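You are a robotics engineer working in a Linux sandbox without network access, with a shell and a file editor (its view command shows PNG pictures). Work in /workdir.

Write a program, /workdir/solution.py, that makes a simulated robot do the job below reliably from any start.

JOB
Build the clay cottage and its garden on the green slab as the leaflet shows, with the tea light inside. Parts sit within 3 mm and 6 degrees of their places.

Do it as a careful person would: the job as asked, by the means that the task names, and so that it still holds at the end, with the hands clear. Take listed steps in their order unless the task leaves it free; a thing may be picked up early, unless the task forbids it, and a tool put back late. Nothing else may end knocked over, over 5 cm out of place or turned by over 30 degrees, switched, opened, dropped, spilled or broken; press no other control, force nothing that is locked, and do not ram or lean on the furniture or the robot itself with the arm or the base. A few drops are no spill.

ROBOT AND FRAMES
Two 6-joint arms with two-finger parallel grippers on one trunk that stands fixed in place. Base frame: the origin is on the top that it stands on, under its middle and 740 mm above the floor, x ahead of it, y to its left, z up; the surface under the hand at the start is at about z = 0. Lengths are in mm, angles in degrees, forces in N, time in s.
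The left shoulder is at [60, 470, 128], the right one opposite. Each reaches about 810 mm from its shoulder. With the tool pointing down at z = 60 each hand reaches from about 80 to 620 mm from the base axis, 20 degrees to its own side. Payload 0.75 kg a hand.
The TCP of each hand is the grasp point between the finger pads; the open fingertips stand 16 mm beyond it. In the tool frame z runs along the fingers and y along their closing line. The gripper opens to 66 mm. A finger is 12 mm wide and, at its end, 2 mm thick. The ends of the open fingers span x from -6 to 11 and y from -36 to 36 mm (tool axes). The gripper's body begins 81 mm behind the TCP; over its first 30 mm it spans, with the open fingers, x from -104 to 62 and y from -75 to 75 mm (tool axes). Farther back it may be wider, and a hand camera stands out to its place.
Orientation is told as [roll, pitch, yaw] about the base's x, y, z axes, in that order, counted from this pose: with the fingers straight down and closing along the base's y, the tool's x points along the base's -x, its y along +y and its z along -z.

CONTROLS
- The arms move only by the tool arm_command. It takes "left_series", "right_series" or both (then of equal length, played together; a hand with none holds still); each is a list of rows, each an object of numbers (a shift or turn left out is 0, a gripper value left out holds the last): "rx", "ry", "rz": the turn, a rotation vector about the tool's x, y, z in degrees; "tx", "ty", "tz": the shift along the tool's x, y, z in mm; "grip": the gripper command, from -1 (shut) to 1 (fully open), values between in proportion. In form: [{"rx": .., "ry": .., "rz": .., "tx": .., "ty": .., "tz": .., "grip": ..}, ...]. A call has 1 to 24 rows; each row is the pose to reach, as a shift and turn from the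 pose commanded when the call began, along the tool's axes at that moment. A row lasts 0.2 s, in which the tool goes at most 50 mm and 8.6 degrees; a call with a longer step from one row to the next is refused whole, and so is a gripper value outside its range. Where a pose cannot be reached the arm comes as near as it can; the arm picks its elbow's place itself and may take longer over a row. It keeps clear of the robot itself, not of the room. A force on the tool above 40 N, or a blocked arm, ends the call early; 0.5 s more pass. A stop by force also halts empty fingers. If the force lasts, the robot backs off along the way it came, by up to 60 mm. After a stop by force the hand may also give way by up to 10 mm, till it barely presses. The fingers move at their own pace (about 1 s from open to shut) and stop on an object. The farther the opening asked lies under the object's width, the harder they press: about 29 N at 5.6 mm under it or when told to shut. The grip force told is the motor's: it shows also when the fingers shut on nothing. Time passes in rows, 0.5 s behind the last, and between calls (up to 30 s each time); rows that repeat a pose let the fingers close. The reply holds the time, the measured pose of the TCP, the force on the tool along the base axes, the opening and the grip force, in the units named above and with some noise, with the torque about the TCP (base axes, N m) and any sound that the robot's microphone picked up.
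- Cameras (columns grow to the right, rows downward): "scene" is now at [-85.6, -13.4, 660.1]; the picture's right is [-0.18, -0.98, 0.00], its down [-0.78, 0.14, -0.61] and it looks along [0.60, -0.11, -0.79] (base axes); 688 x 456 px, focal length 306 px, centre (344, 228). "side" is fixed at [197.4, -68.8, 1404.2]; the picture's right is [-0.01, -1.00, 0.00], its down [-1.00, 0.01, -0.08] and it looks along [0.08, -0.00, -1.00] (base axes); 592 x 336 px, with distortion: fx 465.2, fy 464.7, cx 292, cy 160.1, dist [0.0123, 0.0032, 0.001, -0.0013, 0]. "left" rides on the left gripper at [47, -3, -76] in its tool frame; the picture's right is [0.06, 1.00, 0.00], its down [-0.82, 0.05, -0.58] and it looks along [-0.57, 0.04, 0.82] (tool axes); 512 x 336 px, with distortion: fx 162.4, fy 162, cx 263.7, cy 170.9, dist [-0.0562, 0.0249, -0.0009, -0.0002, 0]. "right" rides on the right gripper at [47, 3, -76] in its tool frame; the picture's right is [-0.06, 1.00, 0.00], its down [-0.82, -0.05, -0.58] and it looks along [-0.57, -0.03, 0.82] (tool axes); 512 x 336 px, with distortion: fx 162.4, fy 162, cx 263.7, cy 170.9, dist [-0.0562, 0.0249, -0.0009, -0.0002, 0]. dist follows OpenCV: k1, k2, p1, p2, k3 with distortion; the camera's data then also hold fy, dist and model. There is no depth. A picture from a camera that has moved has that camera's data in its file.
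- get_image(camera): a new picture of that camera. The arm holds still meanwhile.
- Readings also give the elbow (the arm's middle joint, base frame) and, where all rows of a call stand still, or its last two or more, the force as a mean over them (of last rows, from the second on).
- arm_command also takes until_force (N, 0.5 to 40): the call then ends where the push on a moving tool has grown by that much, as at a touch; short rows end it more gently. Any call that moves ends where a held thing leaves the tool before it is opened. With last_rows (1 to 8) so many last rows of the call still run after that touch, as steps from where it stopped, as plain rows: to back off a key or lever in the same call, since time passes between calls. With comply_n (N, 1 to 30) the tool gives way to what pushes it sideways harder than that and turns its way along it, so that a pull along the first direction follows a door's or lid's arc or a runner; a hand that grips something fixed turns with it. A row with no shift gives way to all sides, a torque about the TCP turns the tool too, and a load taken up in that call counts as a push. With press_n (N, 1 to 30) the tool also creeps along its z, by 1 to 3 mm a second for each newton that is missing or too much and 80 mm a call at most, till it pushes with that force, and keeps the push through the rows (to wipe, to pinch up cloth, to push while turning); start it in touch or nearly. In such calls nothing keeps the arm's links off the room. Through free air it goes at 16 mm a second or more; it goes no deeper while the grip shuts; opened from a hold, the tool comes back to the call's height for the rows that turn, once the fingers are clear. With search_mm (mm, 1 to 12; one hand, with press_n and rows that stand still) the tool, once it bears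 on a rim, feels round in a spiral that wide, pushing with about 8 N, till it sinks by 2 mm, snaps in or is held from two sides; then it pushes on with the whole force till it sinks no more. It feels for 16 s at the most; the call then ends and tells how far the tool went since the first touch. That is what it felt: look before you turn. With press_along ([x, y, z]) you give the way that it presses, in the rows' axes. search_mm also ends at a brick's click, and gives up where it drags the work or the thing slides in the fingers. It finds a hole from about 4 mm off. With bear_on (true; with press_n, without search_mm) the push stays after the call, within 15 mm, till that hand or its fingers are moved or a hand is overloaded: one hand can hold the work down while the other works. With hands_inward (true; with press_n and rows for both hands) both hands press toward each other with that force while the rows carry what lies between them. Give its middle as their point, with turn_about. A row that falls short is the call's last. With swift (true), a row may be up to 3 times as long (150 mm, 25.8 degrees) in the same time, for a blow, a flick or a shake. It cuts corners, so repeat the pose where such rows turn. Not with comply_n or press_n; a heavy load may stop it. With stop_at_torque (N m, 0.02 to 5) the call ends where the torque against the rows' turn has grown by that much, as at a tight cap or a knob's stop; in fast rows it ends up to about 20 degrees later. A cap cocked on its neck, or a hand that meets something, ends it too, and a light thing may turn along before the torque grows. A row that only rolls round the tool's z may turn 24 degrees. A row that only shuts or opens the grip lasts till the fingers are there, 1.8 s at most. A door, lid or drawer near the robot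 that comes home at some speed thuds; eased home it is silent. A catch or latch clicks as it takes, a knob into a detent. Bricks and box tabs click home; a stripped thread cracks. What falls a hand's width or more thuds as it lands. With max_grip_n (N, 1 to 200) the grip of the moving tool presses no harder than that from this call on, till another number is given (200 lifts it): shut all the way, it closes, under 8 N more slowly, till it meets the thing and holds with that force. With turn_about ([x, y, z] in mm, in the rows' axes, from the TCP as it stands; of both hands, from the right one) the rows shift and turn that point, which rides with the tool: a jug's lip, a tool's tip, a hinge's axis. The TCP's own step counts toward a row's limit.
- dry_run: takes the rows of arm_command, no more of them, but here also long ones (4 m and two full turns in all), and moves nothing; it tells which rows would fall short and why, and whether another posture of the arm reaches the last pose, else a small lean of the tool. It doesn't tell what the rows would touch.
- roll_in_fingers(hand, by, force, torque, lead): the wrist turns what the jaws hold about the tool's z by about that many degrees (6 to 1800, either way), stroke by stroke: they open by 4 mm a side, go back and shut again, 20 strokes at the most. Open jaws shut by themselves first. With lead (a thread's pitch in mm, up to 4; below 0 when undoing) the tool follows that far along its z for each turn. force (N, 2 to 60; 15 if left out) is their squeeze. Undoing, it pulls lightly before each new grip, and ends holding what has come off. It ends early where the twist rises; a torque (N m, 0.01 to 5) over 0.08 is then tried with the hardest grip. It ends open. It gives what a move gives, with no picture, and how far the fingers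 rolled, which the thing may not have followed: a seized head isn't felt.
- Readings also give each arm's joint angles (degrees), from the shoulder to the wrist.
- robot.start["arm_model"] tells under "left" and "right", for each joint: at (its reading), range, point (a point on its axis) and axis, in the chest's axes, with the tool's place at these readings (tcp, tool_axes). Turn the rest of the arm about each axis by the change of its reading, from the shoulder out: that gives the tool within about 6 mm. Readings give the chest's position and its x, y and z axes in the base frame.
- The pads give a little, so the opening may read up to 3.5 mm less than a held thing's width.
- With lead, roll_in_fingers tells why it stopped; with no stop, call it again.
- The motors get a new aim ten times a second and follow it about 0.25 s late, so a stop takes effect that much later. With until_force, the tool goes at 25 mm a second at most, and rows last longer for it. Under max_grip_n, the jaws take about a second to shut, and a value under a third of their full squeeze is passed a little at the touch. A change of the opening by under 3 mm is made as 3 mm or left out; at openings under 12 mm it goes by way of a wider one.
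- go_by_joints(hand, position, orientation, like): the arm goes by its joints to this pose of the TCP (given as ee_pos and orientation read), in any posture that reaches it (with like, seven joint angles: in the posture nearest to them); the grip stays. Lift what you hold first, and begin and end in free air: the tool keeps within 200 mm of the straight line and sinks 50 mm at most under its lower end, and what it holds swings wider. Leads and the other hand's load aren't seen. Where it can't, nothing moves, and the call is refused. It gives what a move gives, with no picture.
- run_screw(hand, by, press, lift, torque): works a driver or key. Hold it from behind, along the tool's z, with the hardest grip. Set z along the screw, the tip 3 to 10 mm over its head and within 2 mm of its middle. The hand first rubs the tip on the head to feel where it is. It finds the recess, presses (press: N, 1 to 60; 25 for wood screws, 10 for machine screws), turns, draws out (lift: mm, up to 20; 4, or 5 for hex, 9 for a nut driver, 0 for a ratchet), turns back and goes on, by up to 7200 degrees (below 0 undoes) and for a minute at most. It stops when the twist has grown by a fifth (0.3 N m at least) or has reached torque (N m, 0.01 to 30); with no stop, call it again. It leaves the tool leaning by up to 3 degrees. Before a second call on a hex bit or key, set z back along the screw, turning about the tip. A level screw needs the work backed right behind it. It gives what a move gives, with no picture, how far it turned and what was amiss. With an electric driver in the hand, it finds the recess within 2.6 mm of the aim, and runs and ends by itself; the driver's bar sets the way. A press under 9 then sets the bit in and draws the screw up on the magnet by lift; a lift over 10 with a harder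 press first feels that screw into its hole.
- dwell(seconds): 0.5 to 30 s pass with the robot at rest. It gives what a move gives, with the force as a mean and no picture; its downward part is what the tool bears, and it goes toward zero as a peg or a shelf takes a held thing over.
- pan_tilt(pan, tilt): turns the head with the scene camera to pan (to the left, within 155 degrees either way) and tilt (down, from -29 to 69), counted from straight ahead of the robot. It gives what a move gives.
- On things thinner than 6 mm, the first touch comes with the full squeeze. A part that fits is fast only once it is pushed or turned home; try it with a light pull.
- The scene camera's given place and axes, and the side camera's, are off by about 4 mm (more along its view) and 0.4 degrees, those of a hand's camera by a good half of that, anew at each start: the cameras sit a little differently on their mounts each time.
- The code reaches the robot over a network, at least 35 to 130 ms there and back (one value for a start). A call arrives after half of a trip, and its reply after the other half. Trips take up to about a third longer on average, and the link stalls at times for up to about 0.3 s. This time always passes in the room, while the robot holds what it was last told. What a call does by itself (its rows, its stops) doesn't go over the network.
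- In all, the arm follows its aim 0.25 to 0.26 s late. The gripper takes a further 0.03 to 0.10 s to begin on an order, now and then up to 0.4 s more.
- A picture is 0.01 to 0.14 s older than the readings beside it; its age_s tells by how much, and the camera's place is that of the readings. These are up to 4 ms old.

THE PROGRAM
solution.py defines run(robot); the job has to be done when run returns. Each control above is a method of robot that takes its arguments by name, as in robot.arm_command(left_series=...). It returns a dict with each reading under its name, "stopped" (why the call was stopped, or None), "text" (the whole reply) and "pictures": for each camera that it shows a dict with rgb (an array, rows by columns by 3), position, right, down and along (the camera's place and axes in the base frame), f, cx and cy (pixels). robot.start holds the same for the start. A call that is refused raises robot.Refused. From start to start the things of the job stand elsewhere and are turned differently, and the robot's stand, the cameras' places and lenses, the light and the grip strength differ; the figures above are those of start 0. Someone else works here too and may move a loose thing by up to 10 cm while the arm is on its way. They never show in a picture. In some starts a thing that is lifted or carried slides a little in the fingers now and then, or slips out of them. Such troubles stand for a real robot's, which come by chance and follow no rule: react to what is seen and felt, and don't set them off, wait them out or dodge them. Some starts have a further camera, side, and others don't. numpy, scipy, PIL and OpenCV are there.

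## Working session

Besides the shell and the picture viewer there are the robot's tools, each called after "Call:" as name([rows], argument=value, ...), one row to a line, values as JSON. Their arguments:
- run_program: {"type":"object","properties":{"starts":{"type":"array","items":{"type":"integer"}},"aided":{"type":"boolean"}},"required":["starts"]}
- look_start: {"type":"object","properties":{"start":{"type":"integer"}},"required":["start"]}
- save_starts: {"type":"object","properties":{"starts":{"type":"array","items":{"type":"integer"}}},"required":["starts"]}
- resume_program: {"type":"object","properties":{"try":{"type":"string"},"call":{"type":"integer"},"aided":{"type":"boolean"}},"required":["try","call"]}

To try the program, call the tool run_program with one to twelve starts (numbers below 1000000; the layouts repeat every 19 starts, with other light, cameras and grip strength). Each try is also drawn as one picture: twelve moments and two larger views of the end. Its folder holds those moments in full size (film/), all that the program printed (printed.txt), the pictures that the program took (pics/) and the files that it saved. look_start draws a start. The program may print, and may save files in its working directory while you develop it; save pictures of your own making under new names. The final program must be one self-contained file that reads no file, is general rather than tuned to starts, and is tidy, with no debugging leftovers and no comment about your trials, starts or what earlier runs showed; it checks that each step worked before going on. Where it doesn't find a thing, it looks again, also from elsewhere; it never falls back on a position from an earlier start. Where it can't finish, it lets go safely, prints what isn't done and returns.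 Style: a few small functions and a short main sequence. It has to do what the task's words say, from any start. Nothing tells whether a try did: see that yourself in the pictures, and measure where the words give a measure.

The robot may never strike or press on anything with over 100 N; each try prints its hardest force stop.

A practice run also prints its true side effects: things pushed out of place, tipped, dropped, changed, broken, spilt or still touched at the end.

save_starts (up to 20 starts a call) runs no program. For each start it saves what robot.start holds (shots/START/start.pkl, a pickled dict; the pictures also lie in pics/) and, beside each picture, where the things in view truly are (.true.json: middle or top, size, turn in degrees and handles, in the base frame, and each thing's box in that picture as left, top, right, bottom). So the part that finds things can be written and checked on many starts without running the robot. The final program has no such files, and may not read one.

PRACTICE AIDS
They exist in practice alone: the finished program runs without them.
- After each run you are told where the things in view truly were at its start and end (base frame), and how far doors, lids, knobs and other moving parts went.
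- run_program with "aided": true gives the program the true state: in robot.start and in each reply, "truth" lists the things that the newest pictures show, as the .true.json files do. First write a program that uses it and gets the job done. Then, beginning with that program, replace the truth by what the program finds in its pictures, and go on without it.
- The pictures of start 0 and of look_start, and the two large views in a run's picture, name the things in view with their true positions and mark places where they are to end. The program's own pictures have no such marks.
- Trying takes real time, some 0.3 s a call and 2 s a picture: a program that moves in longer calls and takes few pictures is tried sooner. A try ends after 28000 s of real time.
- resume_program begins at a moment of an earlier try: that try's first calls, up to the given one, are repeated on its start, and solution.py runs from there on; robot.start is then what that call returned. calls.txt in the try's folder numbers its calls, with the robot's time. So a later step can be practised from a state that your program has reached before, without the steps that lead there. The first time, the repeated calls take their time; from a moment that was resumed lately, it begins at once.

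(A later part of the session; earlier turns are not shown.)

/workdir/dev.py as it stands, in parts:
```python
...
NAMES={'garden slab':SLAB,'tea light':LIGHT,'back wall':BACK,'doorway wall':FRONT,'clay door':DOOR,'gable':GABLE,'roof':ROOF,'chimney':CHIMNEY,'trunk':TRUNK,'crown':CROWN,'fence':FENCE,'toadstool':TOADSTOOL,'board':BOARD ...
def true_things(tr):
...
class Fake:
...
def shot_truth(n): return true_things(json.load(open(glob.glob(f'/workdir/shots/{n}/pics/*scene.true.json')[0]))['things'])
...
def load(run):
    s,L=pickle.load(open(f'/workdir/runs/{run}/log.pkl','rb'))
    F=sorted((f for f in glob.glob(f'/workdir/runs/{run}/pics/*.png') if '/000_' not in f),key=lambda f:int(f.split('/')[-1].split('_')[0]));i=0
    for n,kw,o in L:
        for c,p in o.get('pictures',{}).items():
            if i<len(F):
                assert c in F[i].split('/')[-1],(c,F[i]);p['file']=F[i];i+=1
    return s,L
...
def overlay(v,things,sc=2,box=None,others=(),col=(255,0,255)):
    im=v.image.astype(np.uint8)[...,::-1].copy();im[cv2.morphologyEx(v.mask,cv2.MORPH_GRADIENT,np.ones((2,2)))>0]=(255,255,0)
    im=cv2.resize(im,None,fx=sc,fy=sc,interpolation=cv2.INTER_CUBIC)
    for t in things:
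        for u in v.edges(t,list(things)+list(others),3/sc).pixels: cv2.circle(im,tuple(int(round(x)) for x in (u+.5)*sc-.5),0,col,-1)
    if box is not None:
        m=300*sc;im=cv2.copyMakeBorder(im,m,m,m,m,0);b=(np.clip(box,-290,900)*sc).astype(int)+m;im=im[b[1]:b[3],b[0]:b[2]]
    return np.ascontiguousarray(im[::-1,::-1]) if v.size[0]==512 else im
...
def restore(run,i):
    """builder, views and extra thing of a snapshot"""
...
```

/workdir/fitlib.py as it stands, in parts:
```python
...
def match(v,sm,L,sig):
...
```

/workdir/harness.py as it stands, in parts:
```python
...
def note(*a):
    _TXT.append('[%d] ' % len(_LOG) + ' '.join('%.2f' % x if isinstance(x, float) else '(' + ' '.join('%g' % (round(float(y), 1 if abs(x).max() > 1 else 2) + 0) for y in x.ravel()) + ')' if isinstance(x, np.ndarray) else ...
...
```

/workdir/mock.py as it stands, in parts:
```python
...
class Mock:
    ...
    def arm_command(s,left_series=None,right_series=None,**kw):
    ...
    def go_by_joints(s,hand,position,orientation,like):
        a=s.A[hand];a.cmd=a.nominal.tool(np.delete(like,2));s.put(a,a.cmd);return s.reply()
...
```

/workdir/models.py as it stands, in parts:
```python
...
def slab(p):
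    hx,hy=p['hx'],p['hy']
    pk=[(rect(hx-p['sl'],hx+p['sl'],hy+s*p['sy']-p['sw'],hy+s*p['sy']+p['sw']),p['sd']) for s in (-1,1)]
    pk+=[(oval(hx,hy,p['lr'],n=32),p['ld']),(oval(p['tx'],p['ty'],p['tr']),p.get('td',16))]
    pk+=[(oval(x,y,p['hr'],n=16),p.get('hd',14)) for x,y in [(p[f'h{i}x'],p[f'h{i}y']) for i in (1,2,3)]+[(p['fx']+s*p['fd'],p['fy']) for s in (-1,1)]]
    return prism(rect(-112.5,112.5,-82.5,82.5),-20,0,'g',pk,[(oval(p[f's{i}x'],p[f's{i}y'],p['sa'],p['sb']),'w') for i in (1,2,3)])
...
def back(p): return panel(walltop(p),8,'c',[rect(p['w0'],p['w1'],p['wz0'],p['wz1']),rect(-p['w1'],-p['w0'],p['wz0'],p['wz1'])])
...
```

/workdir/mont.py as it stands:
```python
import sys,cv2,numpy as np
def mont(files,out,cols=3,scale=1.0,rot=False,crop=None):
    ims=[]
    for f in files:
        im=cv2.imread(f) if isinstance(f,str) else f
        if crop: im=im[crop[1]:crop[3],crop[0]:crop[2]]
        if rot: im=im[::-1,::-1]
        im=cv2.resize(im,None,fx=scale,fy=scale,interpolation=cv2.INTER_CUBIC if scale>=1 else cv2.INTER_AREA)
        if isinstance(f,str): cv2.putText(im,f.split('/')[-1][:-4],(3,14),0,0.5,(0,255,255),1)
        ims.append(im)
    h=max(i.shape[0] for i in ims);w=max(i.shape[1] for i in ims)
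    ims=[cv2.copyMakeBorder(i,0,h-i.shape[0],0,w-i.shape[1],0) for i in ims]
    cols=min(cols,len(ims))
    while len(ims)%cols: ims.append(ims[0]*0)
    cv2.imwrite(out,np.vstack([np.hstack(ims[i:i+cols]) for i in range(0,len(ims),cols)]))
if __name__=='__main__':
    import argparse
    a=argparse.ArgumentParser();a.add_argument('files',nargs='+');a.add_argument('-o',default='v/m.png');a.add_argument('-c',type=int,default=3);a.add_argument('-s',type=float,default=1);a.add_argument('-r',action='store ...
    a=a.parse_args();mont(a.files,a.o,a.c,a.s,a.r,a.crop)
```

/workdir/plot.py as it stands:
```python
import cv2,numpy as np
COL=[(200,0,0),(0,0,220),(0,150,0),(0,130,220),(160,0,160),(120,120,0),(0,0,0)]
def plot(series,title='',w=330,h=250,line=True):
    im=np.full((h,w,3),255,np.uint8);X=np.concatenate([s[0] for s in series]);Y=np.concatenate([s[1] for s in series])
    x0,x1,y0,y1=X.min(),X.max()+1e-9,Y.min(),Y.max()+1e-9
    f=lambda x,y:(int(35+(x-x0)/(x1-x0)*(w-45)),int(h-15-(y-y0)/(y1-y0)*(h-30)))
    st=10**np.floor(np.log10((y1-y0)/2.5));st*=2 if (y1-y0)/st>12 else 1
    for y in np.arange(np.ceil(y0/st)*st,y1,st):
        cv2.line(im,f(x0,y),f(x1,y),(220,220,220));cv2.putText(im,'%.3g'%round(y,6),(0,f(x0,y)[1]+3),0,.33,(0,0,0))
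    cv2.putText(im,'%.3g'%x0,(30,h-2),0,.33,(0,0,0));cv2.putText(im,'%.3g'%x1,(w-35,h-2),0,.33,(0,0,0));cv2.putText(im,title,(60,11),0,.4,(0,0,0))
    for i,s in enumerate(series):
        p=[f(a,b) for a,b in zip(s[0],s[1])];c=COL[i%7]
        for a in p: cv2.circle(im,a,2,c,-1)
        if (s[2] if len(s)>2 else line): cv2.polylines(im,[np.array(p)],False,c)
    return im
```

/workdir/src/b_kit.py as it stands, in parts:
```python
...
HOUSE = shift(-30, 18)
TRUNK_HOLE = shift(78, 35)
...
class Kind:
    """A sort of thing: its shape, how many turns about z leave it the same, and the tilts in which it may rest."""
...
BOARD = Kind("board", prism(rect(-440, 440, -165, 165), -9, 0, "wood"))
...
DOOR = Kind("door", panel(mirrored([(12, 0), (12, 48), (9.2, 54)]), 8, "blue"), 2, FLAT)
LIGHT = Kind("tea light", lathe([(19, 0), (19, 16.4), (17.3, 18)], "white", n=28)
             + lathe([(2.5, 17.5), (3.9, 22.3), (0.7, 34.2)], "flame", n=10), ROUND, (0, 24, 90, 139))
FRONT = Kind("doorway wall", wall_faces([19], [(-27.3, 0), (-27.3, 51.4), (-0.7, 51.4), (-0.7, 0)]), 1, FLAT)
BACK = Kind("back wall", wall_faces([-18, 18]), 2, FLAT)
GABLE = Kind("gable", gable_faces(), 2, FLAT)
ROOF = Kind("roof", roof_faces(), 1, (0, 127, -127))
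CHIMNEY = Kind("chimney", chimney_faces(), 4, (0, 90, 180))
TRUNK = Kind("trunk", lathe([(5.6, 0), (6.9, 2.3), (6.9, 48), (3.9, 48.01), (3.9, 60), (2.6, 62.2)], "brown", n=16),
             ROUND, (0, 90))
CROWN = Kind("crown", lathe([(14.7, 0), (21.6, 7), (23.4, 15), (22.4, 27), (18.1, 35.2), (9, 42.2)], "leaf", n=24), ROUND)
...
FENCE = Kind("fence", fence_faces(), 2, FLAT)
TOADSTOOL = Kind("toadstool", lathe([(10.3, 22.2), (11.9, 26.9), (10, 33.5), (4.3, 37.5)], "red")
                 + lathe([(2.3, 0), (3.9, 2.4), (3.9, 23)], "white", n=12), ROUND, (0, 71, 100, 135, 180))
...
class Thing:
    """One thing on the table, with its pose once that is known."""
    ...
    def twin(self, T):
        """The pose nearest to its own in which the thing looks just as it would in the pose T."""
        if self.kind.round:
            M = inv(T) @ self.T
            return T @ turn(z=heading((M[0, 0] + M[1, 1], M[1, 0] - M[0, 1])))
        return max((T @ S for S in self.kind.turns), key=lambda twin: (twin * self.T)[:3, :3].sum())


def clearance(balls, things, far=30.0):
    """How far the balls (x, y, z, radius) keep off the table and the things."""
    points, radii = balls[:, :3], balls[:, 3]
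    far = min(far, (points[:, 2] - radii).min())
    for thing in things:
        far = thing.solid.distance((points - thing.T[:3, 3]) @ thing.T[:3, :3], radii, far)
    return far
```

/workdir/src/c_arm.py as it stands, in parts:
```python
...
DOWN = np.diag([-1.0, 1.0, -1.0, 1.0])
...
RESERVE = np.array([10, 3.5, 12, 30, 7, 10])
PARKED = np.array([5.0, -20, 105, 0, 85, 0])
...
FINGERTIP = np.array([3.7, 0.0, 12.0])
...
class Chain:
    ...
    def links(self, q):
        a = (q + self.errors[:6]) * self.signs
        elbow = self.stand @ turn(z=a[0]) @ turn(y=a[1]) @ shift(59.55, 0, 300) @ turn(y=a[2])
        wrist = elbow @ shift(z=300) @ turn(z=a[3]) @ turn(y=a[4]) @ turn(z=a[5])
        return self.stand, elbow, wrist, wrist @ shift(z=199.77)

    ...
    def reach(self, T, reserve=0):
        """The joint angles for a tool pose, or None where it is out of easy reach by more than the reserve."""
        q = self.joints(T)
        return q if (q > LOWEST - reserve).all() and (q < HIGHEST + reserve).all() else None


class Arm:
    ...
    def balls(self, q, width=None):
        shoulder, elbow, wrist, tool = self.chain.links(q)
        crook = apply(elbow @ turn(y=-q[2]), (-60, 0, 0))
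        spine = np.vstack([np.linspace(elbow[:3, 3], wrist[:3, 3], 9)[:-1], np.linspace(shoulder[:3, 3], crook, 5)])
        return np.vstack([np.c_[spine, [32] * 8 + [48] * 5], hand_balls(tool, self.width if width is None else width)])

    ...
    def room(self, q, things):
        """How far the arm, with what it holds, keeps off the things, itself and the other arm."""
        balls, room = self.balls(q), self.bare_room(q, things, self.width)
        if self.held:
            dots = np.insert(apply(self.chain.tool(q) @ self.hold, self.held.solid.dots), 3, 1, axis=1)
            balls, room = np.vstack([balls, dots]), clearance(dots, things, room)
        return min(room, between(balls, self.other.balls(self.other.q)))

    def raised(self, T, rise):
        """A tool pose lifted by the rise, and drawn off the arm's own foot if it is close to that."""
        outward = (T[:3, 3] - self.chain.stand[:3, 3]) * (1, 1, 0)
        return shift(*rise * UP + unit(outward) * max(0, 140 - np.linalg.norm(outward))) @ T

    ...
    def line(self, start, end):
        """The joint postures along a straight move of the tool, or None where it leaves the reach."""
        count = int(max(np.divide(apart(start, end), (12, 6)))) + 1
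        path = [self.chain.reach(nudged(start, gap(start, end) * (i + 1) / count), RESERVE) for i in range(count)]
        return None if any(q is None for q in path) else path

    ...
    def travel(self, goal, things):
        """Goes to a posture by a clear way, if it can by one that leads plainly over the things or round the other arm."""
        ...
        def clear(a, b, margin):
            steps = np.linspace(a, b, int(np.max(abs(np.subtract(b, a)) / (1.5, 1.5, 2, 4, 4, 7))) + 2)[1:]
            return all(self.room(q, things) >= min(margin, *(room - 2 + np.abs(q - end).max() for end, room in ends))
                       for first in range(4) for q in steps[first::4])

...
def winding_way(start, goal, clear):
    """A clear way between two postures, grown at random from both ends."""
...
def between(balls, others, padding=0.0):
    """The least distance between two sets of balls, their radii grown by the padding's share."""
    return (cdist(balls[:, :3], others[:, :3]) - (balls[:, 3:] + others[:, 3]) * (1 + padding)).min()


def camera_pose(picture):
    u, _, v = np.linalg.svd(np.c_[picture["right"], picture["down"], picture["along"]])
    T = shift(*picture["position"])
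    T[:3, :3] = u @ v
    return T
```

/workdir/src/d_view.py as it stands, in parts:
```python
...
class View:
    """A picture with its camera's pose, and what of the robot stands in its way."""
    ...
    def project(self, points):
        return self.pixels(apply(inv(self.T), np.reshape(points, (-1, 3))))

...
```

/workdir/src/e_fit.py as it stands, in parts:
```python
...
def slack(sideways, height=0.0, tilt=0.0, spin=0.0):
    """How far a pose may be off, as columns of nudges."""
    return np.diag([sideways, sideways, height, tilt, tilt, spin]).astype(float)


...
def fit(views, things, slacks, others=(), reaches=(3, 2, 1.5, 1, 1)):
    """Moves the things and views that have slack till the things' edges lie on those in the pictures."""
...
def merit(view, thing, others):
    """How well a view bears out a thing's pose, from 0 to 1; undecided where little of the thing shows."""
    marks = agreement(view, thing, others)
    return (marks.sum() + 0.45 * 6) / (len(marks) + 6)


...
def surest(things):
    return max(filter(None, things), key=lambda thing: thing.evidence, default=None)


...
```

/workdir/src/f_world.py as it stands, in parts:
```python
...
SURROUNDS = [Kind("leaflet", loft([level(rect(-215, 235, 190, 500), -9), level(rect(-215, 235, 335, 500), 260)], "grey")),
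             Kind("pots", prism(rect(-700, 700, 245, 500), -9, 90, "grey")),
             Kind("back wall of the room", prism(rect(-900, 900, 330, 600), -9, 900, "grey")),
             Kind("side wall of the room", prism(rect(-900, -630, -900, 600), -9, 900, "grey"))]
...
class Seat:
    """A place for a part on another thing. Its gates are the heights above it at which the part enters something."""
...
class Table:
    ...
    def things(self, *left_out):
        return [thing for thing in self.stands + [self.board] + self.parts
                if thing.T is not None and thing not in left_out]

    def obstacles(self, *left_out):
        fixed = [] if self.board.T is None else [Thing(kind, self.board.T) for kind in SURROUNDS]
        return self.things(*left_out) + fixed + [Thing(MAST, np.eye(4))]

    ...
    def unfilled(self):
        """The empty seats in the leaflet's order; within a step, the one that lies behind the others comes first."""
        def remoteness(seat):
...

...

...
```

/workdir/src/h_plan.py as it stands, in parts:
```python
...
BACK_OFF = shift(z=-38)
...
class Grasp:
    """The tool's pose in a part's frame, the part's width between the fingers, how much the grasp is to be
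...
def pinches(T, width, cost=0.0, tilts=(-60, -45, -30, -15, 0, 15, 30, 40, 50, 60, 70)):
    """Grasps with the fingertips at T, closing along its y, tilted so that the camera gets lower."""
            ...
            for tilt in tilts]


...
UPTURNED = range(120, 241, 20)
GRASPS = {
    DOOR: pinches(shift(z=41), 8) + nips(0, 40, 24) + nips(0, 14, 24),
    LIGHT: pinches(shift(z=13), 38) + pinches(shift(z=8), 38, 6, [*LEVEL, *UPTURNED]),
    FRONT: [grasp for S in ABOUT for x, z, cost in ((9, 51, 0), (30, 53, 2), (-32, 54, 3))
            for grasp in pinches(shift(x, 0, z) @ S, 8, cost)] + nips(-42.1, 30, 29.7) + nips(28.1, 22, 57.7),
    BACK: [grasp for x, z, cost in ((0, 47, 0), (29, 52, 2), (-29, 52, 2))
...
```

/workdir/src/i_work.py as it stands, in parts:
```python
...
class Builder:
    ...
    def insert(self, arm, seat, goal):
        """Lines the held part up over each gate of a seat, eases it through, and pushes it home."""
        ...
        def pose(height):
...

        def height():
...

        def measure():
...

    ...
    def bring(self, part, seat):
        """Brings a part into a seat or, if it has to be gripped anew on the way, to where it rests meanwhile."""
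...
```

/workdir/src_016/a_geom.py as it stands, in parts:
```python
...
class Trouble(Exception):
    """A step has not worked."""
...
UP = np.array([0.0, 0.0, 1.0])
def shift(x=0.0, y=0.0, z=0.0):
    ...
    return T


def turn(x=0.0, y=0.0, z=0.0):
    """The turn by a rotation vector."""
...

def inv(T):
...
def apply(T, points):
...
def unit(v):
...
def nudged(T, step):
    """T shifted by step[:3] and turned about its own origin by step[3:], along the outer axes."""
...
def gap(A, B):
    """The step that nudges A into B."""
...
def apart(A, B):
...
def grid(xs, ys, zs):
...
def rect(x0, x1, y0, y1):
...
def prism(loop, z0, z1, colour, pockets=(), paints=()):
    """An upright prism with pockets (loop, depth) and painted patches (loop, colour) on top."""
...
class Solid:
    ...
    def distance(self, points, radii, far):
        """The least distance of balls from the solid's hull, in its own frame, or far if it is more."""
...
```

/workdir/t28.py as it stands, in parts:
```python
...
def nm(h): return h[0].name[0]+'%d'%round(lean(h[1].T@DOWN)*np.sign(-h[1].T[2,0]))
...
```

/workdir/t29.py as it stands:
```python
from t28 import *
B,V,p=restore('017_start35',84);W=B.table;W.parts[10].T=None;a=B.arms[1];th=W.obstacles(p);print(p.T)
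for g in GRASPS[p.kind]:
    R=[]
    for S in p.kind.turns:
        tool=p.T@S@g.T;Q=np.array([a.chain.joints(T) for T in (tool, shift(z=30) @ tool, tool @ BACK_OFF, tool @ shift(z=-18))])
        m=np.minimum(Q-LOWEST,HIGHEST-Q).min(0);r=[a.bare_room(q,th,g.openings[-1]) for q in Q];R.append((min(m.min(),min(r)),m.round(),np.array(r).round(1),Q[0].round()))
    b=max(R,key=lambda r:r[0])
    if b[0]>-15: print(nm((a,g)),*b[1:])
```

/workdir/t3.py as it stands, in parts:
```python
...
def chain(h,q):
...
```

```bash
cd /workdir && cp -r src src_017 && python rep.py <<'E'
<<<< src/a_geom.py
        self.normals = unit(np.add.reduceat(np.cross(a, b), first))
====
        areas = np.add.reduceat(np.cross(a, b), first) / 2
        self.normals, self.volume = unit(areas), (areas * a[first]).sum() / 3
>>>>
<<<< src/c_arm.py
FRICTION = np.array([0.1, 0.6, 0.25, 0.12, 0.15, 0.15])
====
FRICTION = np.array([0.11, 0.19, 0.12, 0.15, 0.16, 0.15])
SOFTNESS = np.array([1, 1, 1, 3, 3, 3])
>>>>
<<<<
    def joints(self, T):
====
    def levers(self, q):
        """How far the elbow, the wrist and the tool rise for a degree of each joint."""
        heights = np.array([[T[2, 3] for T in self.links(q + step)[1:]] for step in 0.1 * np.eye(7, 6)])
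        return (heights[:6] - heights[6]).T / 0.1

    def sag(self, q, volume):
        """How far each joint gives under the weight of the arm and of so much clay in its hand."""
        elbow, wrist, tool = self.levers(q)
        return -0.061 * (elbow + wrist) - (0.04 + 1.5e-7 * volume * SOFTNESS) * tool

    def pressed(self, T, depth):
        """The aim, so deep below a pose at which the tool is held up, that makes the joints press straight down."""
        q = self.joints(T)
        lever = self.levers(q)[2]
        return self.tool(q - depth * SOFTNESS * lever / (SOFTNESS @ lever ** 2))

    def joints(self, T):
>>>>
<<<<
    """One arm: where it is and what it holds, and moves along joint paths that allow for friction."""
====
    """One arm: where it is and what it holds, and moves along joint paths that allow for sag and friction."""
>>>>
<<<<
        self.aim, self.target, self.sense = self.q, self.q, np.zeros(6)

    def read(self, reply):
====
        self.aim, self.adrift = self.q, True

    def read(self, reply):
>>>>
<<<<
        return min(clearance(balls, things), 4 * own)
====
        balls[:, 3] += (balls[:, 3] - 3).clip(0, 12) / 2
        return min(clearance(balls, things), 4 * own)
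>>>>
<<<<
        """How far the arm alone, opened to this width, would keep off the things and itself."""
====
        """How far the arm alone, opened to this width, would keep off itself and, beyond a margin for its
        bulky parts, off the things."""
>>>>
<<<<
    def anchor(self, q):
...
                return

====
    def anchor(self):
        """Repeats the aim as an absolute pose, after which the pose that rows count from is known."""
        T = self.nominal.tool(self.aim)
        angles = Rotation.from_matrix((T @ DOWN)[:3, :3]).as_euler("xyz", degrees=True)
        self.read(self.robot.go_by_joints(hand=self.name, position=T[:3, 3].tolist(),
                                          orientation=angles.tolist(), like=np.insert(self.aim, 2, 0).tolist()))
        self.adrift = False

    def send(self, aims):
        """Plays the joint aims as rows; a stop is a Trouble."""
        for first in range(0, len(aims), 22):
            start, part = inv(self.nominal.tool(self.aim)), aims[first:first + 22]
            steps = [gap(np.eye(4), start @ self.nominal.tool(q)) for q in part]
            rows = [dict(zip(("tx", "ty", "tz", "rx", "ry", "rz"), map(float, step))) for step in steps]
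            reply = self.robot.arm_command(**{self.name + "_series": rows})
            self.read(reply)
            self.aim = part[-1]
            if reply["stopped"] or "short" in reply["text"]:
                self.aim, self.adrift = self.q, True
                raise Trouble(f"the {self.name} arm didn't get there ({reply['stopped'] or 'out of reach'})")

    def play(self, postures):
        """Plays a posture a row, each joint led by as much as its load and its friction hold it back."""
        last, sense, aims = self.q, 0, []
        for q in postures:
            sag = self.chain.sag(q, self.held.solid.volume if self.held else 0)
            sense, last = np.clip(sense + (q - last) / 0.1, -1, 1), q
            aims.append(q - sag + sense * (FRICTION + 0.57 * abs(sag)))
        self.send(aims + aims[-1:])

    def follow(self, path, pace=1.0):
        """Goes through the joint postures, easing in and out."""
        knots = np.vstack([np.linspace(a, b, 8, endpoint=False) for a, b in zip([self.q] + path, path)] + [path[-1]])
        poses = [self.nominal.tool(q) for q in knots]
        costs = [max(np.divide(apart(A, B), (27, 5.5))) + 1e-6 for A, B in zip(poses, poses[1:])]
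        along = np.r_[0, np.cumsum(costs)] / pace
        count = int(np.ceil(along[-1] + 1.2))
        speeds = np.minimum(1, 0.4 * (1 + np.minimum(np.arange(count), np.arange(count)[::-1])))
        marks = np.cumsum(speeds) / speeds.sum() * along[-1]
        self.play(np.stack([np.interp(marks, along, column) for column in knots.T], 1))

    def glide(self, T, pace=0.3):
        """Moves the tool to a pose in a straight line."""
        start = self.tool
        count = int(max(np.divide(apart(start, T), (12, 6)))) + 1
        path = [self.chain.reach(nudged(start, gap(start, T) * (i + 1) / count), RESERVE) for i in range(count)]
        if any(q is None for q in path):
            raise Trouble(f"the {self.name} arm is at the end of its reach")
        self.follow(path, pace)

    def settle(self, T, within=1.0):
        """Goes to a pose through free air, and corrects what it misses."""
        aim = T
        for _ in range(6):
            self.glide(aim, 0.25)
            if apart(self.tool, T)[0] < within:
                return
            aim = shift(*0.25 * gap(self.tool, T)[:3]) @ aim

>>>>
<<<<
        for margin, way in itertools.product((22, 8), sorted(ways, key=length)):
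...
        self.follow(winding_way(self.q, goal, lambda a, b: clear(tuple(a), tuple(b), 12))[1:], 0.6)

    def grip(self, width, **options):
====
        for margin, way in itertools.product((20, 8), sorted(ways, key=length)):
            if all(clear(tuple(a), tuple(b), margin) for a, b in zip(way, way[1:])):
                break
        else:
            note("no plain way", self.name, self.q, goal, ends[0][1], ends[1][1]) #dev
            way = winding_way(self.q, goal, lambda a, b: clear(tuple(a), tuple(b), 12))
        self.follow(way[1:], 1.0 if margin > 8 else 0.6)
        if self.adrift:
            self.anchor()

    def grip(self, width):
>>>>
<<<<
        self.read(self.robot.arm_command(**{self.name + "_series": rows}, **options))
====
        self.read(self.robot.arm_command(**{self.name + "_series": rows}))
>>>>
<<<< src/b_kit.py
    freedom = np.ones(6)
====
    freedom, wobble = np.ones(6), 0.3
>>>>
<<<<
RACK_LOAD = [BACK, FRONT, GABLE, GABLE, DOOR]
====
TOADSTOOL.wobble = 1.5  # The pads don't hold its round cap square.
RACK_LOAD = [BACK, FRONT, GABLE, GABLE, DOOR]
>>>>
<<<< src/f_world.py
    def holds(self, part):
...
        return np.linalg.norm(placed.middle - part.middle) < 2.2 and apart(placed.T, part.T)[1] < 5
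====
    def holds(self, part):
        """Whether the part is down in the seat, which then leaves it little play."""
        placed = Thing(self.kind, part.twin(self.T))
        x, y, z = part.middle - placed.middle
        return np.hypot(x, y) < 3.5 and abs(z) < 2 and apart(placed.T, part.T)[1] < 5
>>>>
<<<<
        roof, trunk = Thing(ROOF), Thing(TRUNK)
        self.parts = ([Thing(kind) for kind in RACK_LOAD] + [roof, trunk]
                      + [Thing(kind) for kind in (FENCE, CROWN, LIGHT, CHIMNEY, TOADSTOOL, TOADSTOOL, TOADSTOOL)])
====
        self.roof = Thing(ROOF)
        self.parts = ([Thing(kind) for kind in RACK_LOAD] + [self.roof]
                      + [Thing(kind) for kind in [TRUNK, FENCE, CROWN, LIGHT, CHIMNEY] + 3 * [TOADSTOOL]])
>>>>
<<<<
            [Seat(CHIMNEY, roof, shift(26, 0, 52), 12)],
====
            [Seat(CHIMNEY, self.roof, shift(26, 0, 52), 12)],
>>>>
<<<<
            [Seat(CROWN, trunk, shift(z=48), 14)],
====
            [Seat(CROWN, slab, TRUNK_HOLE @ shift(z=34), 14)],
>>>>
<<<<
    def free(self, seats, part):
====
    def drift(self, seat):
        """How far the roof has slid along its ridge, if this seat is for it or on it."""
        if not seat.gates or ROOF not in (seat.kind, seat.base.kind):
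            return np.zeros(3)
        return self.slab.T[:3, 0] * (inv(self.slab.T @ HOUSE) @ self.roof.T)[0, 3]

    def seated(self, part, seat):
        return seat.holds(part) and np.linalg.norm(self.drift(seat)) < 2

    def free(self, seats, part):
>>>>
<<<<
        ground = grid(range(-560, 590, 2), range(-400, 250, 2), -9)
====
        ground = grid(range(-560, 550, 2), range(-400, 250, 2), -9)
>>>>
<<<<
        for seat in self.free(self.stores + self.rests, part):
====
        for seat in self.free(self.stores + self.rests + self.unfilled()[:1], part):
>>>>
<<<<
        best = surest(find for find in finds if find.merit > 0.42
====
        best = surest(find for find in finds if find.merit > 0.42 and find.evidence > 4.5
>>>>
<<<< src/g_look.py
            if arm.room(q, things) > 16 and (keep_off is None or between(arm.balls(q), keep_off) > 16):
====
            if arm.room(q, things) > 14 and (keep_off is None or between(arm.balls(q), keep_off) > 28):
>>>>
<<<<
        if best.merit < 0.35:
====
        if best.merit < 0.39:
>>>>
<<<<
        loose = np.kron(np.eye(2), tool[:3, :3]) * (2, 1, 2, 1.5, 4, 1.5)
====
        loose = np.kron(np.eye(2), tool[:3, :3]) * (2, 1, 2, part.kind.wobble, 4, part.kind.wobble)
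>>>>
<<<<
                swings = sorted(7 * np.arange(-(reach // 3), reach // 3 + 1), key=abs)
====
                swings = sorted({*7 * part.freedom[4] * np.arange(-(reach // 3), reach // 3 + 1)}, key=abs)
>>>>
<<<<
    def inspect(self, part, seat):
====
    def align(self, views, base):
        """Corrects the poses of the views by the slab and a further base, which may have slid if it is the roof."""
        slacks = dict.fromkeys(views, slack(1.5, 1, 0.3, 0.5))
        if base is self.table.roof:
            slacks[base] = slack(1.5, 0.5, 0.7, 0.7)
        fit(views, list({self.table.slab, base}), slacks, self.table.things())

    def inspect(self, part, seat):
>>>>
<<<<
        fit(views, list({self.table.slab, seat.base}), dict.fromkeys(views, slack(1.5, 1, 0.3, 0.5)), others + [part])
====
        self.align(views, seat.base)
>>>>
<<<<
        if best.merit < 0.4 or not seat.holds(part):
====
        if best.merit < 0.4 or not self.table.seated(part, seat):
>>>>
<<<<
        fit(views, [table.slab], dict.fromkeys(views, slack(1.5, 1, 0.3, 0.5)), table.things())
====
        self.align(views, table.roof)
        note("review roof", gap(np.eye(4), inv(table.slab.T @ HOUSE @ shift(z=42)) @ table.roof.T)) #dev
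>>>>
<<<<
            if max(merit(view, found, table.things(part)) for view in views) < 0.46 or not seat.holds(found):
====
            if max(merit(view, found, table.things(part)) for view in views) < 0.46 or not table.seated(found, seat):
>>>>
<<<< src/h_plan.py
def nips(x, z, width, plays=(9,)):
====
def sidelong(z, width, cost):
    """Grasps, deep and shallow, across a part that lies on its side."""
    return [Grasp(shift(z=z) @ turn(y=side * tilt) @ DOWN @ shift(*-FINGERTIP - back * UP), width, cost + back / 2)
            for side in (1, -1) for tilt, back in ((80, 0), (100, 0), (65, 3), (90, 3), (115, 3))]


def nips(x, z, width, plays=(9,)):
>>>>
<<<<
LEVEL = (-100, -80, 85, 100)
====
>>>>
<<<<
    LIGHT: pinches(shift(z=13), 38) + pinches(shift(z=8), 38, 6, [*LEVEL, *UPTURNED]),
====
    LIGHT: pinches(shift(z=13), 38) + sidelong(8, 38, 9) + pinches(shift(z=8), 38, 6, UPTURNED),
>>>>
<<<<
    CHIMNEY: pinches(shift(z=22.5), 20) + pinches(shift(z=22.5), 20, 2, LEVEL) + pinches(shift(z=6), 12, 4, UPTURNED),
    TRUNK: pinches(shift(z=37), 14) + pinches(shift(z=12), 14, 6, [*LEVEL, *UPTURNED]),
====
    CHIMNEY: pinches(shift(z=22.5), 20) + sidelong(22.5, 20, 5) + pinches(shift(z=6), 12, 4, UPTURNED),
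    TRUNK: pinches(shift(z=37), 14) + sidelong(12, 14, 9) + pinches(shift(z=12), 14, 6, UPTURNED),
>>>>
<<<<
    TOADSTOOL: pinches(shift(z=26), 24) + pinches(shift(z=9), 8, 4, UPTURNED),
====
    TOADSTOOL: pinches(shift(z=26), 24) + sidelong(27, 24, 6) + pinches(shift(z=9), 8, 4, UPTURNED),
>>>>
<<<< src/i_work.py
        arm.glide(arm.tool @ BACK_OFF, trust=0)
====
        arm.glide(arm.tool @ BACK_OFF)
>>>>
<<<<
        arm.glide(arm.raised(arm.tool, rise), 0.15, trust=0)
====
        arm.glide(arm.raised(arm.tool, rise), 0.15)
>>>>
<<<<
                arm.travel(PARKED, self.table.obstacles(arm.held))
                arm.anchor(PARKED)
====
                arm.adrift = True
                arm.travel(PARKED, self.table.obstacles(arm.held))
>>>>
<<<<
    def wiggle(self, arm, T, width):
...
        arm.play([arm.chain.joints(shift(*move) @ T) for move in moves], 0)
====
    def wiggle(self, arm, T, push):
        """Presses the tool down from a pose and rocks it along its closing line, sweeping slowly across that line."""
        along, end = unit(T[:3, 1] * (1, 1, 0)), shift(z=-push) @ T
        poses = []
        for i in range(20):
            rocked = shift(*0.45 * push * (-1) ** (i // 2) * along) @ arm.chain.pressed(T, push)
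            sweep = 2 * np.sin(i * np.pi / 9.5) * np.cross(UP, along)
            poses.append(shift(*sweep) @ nudged(end, gap(end, rocked) * min(1, (19 - i) / 6)))
        arm.play([arm.chain.joints(pose) for pose in poses])
>>>>
<<<<
                arm.settle(pose(gate + 3.5), 1.2)
                note("over gate", gate) #dev
                goal = measure()
                arm.glide(pose(gate - push), 0.05, 0.4)
                if height() > gate - 3.3:
                    self.wiggle(arm, pose(gate - push - 1), 0.55 * push)
                goal = measure()
                if height() < gate - 2.5:
                    break
                arm.glide(pose(gate + 8), 0.15, 0)
            else:
                raise Trouble(f"the {seat.kind.name} doesn't go in")
        for push in (2, 5, 8):
            arm.glide(pose(-push), 0.1, 0)
            goal = measure()
            if height() < 1:
                break
====
                arm.settle(pose(gate + 4), 2)
                note("over gate", gate) #dev
                goal = measure()
                arm.glide(pose(gate - push), 0.06)
                if height() > gate - 3.3:
                    self.wiggle(arm, pose(gate), push + 1)
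                goal = measure()
                if height() < gate - 2.5:
                    break
            else:
                raise Trouble(f"the {seat.kind.name} doesn't go in")
        for push in (2, 5, 8):
            arm.glide(pose(-push), 0.1)
            goal = measure()
            if height() < 1:
                break
        aim = shift(z=-0.5) @ arm.tool
        for _ in range(6):
            if np.linalg.norm(self.table.drift(seat)) > 1:
                note("drift", self.table.drift(seat)) #dev
                aim = shift(*-self.table.drift(seat)) @ aim
                arm.glide(aim, 0.06)
                measure()
>>>>
<<<<
            arm.glide(shift(z=-3) @ goal @ inv(arm.hold), 0.1, 0)
====
            arm.glide(shift(z=-3) @ goal @ inv(arm.hold), 0.1)
>>>>
<<<<
                if not seat.holds(part):
                    self.bring(part, seat)
                if seat.holds(part):
====
                if not self.table.seated(part, seat):
                    self.bring(part, seat)
                if self.table.seated(part, seat):
>>>>
<<<< mock.py
        q=a.nominal.joints(T);a.q=np.clip(a.q,q-FRICTION*1.1,q+FRICTION*1.1)
====
        q=a.nominal.joints(T);g=a.chain.sag(q,a.held.solid.volume if a.held else 0);q=q+g;f=FRICTION+.57*abs(g);a.q=np.clip(a.q,q-f,q+f)
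>>>>
<<<<
        if 'tx' in rows[0]: a.off=s.rng.normal(size=6)*[.5,.5,.5,.1,.1,.1]+[0,0,-4,0,0,0]
====
        if 'tx' in rows[0]: a.off=s.rng.normal(size=6)*[.6,.6,.6,.1,.1,.1]
>>>>
E
grep -h "] spot" runs/01[5-7]*/notes.txt | awk '{print}' | python -c "
import sys,re,collections
D=collections.defaultdict(list)
for l in sys.stdin:
    m=re.match(r'\[(\d+)\] spot (.*?) (None|\().*\(([^(]*)\)',l)
    if m and int(m[1])<90: D[m[2]].append(max(map(float,m[4].split()),default=0))
for k,v in D.items(): print(k,sorted(v)[:12])
"; grep -h "] locate" runs/01[5-7]*/notes.txt | python -c "
import sys,re,collections
D=collections.defaultdict(list)
for l in sys.stdin:
    m=re.match(r'\[(\d+)\] locate (.*?) \(.*?\) (\S+) (\S+)',l);D[m[2]].append(float(m[4]))
for k,v in D.items(): print(k,sorted(v)[:22])
"; python t29.py
```

```text
back wall [49.4, 49.4, 52.2, 52.6, 57.9, 59.5, 61.8, 71.7]
doorway wall [45.7, 47.5, 47.7, 49.0, 55.0, 56.6, 59.9, 74.3]
gable [32.6, 35.2, 36.1, 36.2, 37.9, 40.9, 42.5, 43.0, 43.7, 45.6, 46.6, 46.7]
door [16.6, 17.3, 18.1, 18.1, 18.2, 19.0, 20.0, 21.5]
roof [85.3, 87.9, 88.4, 94.8, 97.6, 98.3, 102.8, 105.6]
trunk [10.5, 12.1, 13.1, 13.8, 13.9, 14.2, 14.4, 15.7]
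fence [22.2, 26.5, 28.1, 29.5, 33.8, 35.0, 38.7, 53.3]
crown [18.8, 20.5, 20.7, 20.8, 21.9, 22.2, 23.1, 27.0]
tea light [31.0, 33.7, 35.6, 36.2, 37.4, 39.0, 42.9, 49.4]
chimney [10.0, 10.4, 10.8, 13.2, 13.5, 14.9, 16.9, 18.2]
toadstool [4.7, 6.4, 6.5, 6.9, 6.9, 7.1, 7.5, 7.9, 8.1, 8.5, 10.1, 10.2]
door [0.57, 0.63, 0.63, 0.66, 0.68]
toadstool [0.66, 0.67, 0.69, 0.7, 0.71, 0.71, 0.73, 0.74, 0.75, 0.78, 0.79, 0.79, 0.88]
back wall [0.58, 0.61, 0.63, 0.64, 0.64]
fence [0.57, 0.58, 0.61, 0.64]
trunk [0.61, 0.62, 0.66, 0.66]
crown [0.12, 0.5, 0.52, 0.58, 0.6, 0.6, 0.61, 0.63, 0.63, 0.65, 0.69]
tea light [0.58, 0.63, 0.68, 0.71, 0.71]
doorway wall [0.55, 0.57, 0.64, 0.68]
gable [0.63, 0.65, 0.66, 0.66, 0.7, 0.72, 0.72, 0.72]
roof [0.53, 0.53, 0.56, 0.57, 0.65]
chimney [0.11, 0.17, 0.22, 0.28, 0.31, 0.31, 0.31, 0.33, 0.34, 0.36, 0.56, 0.62, 0.62, 0.62, 0.63, 0.63, 0.63, 0.64, 0.64, 0.65, 0.65, 0.67]
[[   0.94   -0.02    0.34  559.71]
 [   0.34   -0.02   -0.94 -308.48]
 [   0.03    1.     -0.01    9.71]
 [   0.      0.      0.      1.  ]]
r-80 [ 40.  23.  33. 107.  38.  61.] [-6.4 -3.3 -0.8 -3.9] [  11.   42.   66.   13.   73. -102.]
r-100 [ 49.  24.  36. 112.  41.  75.] [-6.8  5.6 11.6  6. ] [ 19.  41.  69.  -8.  70. -87.]
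r-65 [33. 20. 28. 93. 31. 52.] [-13.8  -8.9 -13.  -12.8] [   5.   45.   62.   27.   80. -111.]
r-90 [ 45.  25.  35. 117.  40.  68.] [-0.7  2.8  6.6  1. ] [ 15.  40.  68.   3.  71. -95.]
r-115 [54. 23. 36. 96. 39. 86.] [-10.2   9.4  10.3   2.3] [ 24.  42.  69. -24.  73. -75.]
r100 [ 48.  24.  36. 112.  41.  71.] [-5.6  5.2 11.1  5.3] [18. 41. 68. -8. 70. 92.]
r90 [ 44.  24.  34. 117.  40.  79.] [-1.5  2.2  6.1  0.3] [14. 41. 67.  3. 72. 84.]
r115 [54. 23. 36. 96. 39. 59.] [-10.   11.7   9.8   5.8] [ 24.  42.  69. -24.  73. 104.]
r120 [57. 22. 35. 91. 37. 54.] [-8.6  5.5 13.   1.8] [ 27.  43.  68. -29.  75. 109.]
r140 [63. 15. 31. 73. 28. 44.] [-12.7   1.5   8.3  -2.8] [ 33.  50.  65. -47.  84. 119.]
r-120 [58. 21. 35. 91. 37. 90.] [-8.6  5.7 13.2  1.6] [ 28.  44.  68. -29.  75. -70.]
```

```bash
cd /workdir && sed -i 's/find.evidence > 4.5/find.evidence > 3/' src/f_world.py && cat >> t29.py <<'E'
g=[g for g in GRASPS[p.kind] if nm((a,g))=='r90'][0]
for S in p.kind.turns:
    q=a.chain.reach(p.T@S@g.T)
    if q is None: continue
    b=a.balls(q,29)
    for t in th:
        d=[t.solid.distance((x[None,:3]-t.T[:3,3])@t.T[:3,:3],x[None,3],30) for x in b]
        if min(d)<14: print(t.kind.name,round(min(d),1),np.argmin(d),apply(inv(a.chain.tool(q)),b[np.argmin(d),:3]),apply(inv(W.board.T),b[np.argmin(d),:3]))
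print(apply(inv(W.board.T),p.middle))
B2,V2,_=restore('017_start35',2)
mont([overlay(V2[0],[Thing(k,W.board.T) for k in SURROUNDS[:2]],2)],'v/m.png',1)
E
python t29.py | tail -8
```

```text
r100 [ 48.  24.  36. 112.  41.  71.] [-5.6  5.2 11.1  5.3] [18. 41. 68. -8. 70. 92.]
r90 [ 44.  24.  34. 117.  40.  79.] [-1.5  2.2  6.1  0.3] [14. 41. 67.  3. 72. 84.]
r115 [54. 23. 36. 96. 39. 59.] [-10.   11.7   9.8   5.8] [ 24.  42.  69. -24.  73. 104.]
r120 [57. 22. 35. 91. 37. 54.] [-8.6  5.5 13.   1.8] [ 27.  43.  68. -29.  75. 109.]
r140 [63. 15. 31. 73. 28. 44.] [-12.7   1.5   8.3  -2.8] [ 33.  50.  65. -47.  84. 119.]
r-120 [58. 21. 35. 91. 37. 90.] [-8.6  5.7 13.2  1.6] [ 28.  44.  68. -29.  75. -70.]
pots 3.0 40 [ -8.   30.5 -70. ] [333.76 229.98  86.18]
[325.54 197.03   0.55]
```

View /workdir/v/m.png

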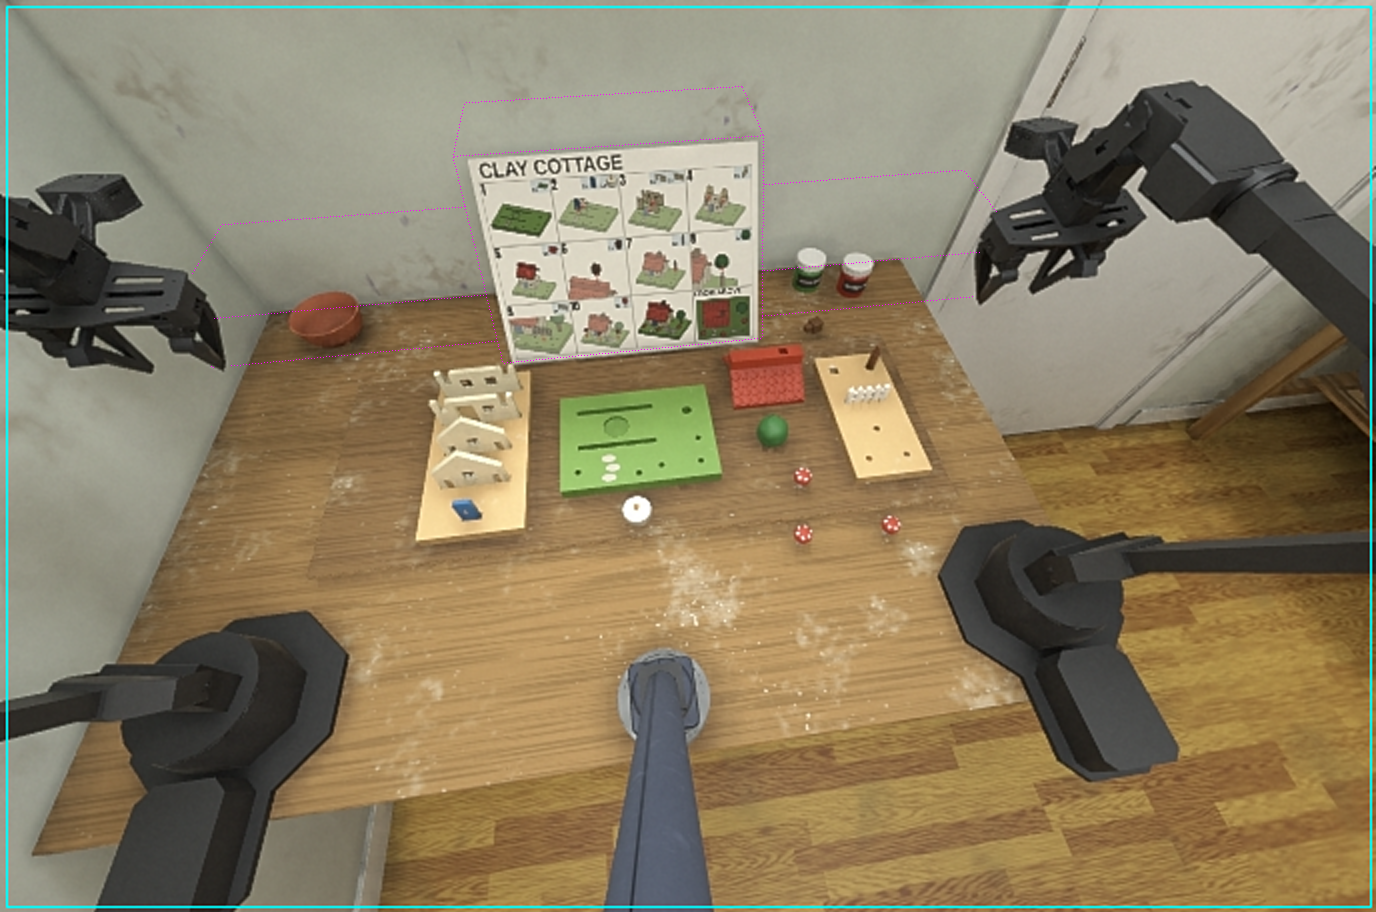

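```bash
cd /workdir && cat > t40.py <<'E'
from dev import *
import collections
R=collections.defaultdict(list)
for n in sorted(map(int,os.listdir('shots'))):
    th=json.load(open(glob.glob(f'/workdir/shots/{n}/pics/*scene.true.json')[0]))['things'];B=[t for t in true_things(th) if t.kind is BOARD]
    if not B: continue
    for t in th:
        if not any(k in t['name'] for k in NAMES) or 'chim' in t['name'] or 'light' in t['name'] or 'toad' in t['name']:
            R[t['name']].append(np.r_[apply(inv(B[0].T),t.get('centre') or t.get('top')),t['size']])
for k,v in R.items(): print(k,len(v),np.min(v,0),np.max(v,0))
print(np.array(R['clay chimney'])[:,:3].round().tolist())
E
python t40.py
```

```text
battery tea light 20 [-108. -260.    8.   38.   38.   34.] [215. -62.  17.  38.  38.  34.]
square clay chimney 20 [272.   7.   1.  20.  20.  32.] [483. 197.  16.  20.  20.  32.]
red clay toadstool 60 [  46. -235.    0.   23.   23.   37.] [441. -45.  24.  23.  23.  37.]
slab rack 10 [-230.    0.    9.  140.  280.   18.] [-230.    0.    9.  140.  280.   18.]
garden pieces block 1 [355. -10.   9. 110. 230.  18.] [355. -10.   9. 110. 230.  18.]Traceback (most recent call last):
  File "/workdir/t40.py", line 11, in <module>
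    print(np.array(R['clay chimney'])[:,:3].round().tolist())
          ~~~~~~~~~~~~~~~~~~~~~~~~~~~^^^^^^
IndexError: too many indices for array: array is 1-dimensional, but 2 were indexed
```

```bash
cd /workdir && cat > t41.py <<'E'
from dev import *
ims=[]
for n in range(19):
    s=Fake(n).start;p=s['pictures']['scene'];v=View(p,camera_pose(p));Bd=[t for t in shot_truth(n) if t.kind is BOARD][0]
    k=Kind('p',prism(rect(240,560,250,330),-9,46,'grey'));c=v.project(apply(Bd.T,(380,260,20)))[0].round()
    im=overlay(v,[Thing(k,Bd.T)],2,np.r_[c-(75,50),c+(75,50)]);cv2.putText(im,str(n),(3,15),0,.5,(255,255,255));ims.append(im)
mont(ims,'v/m.png',5)
E
python t41.py
```

```text
(no output)
```

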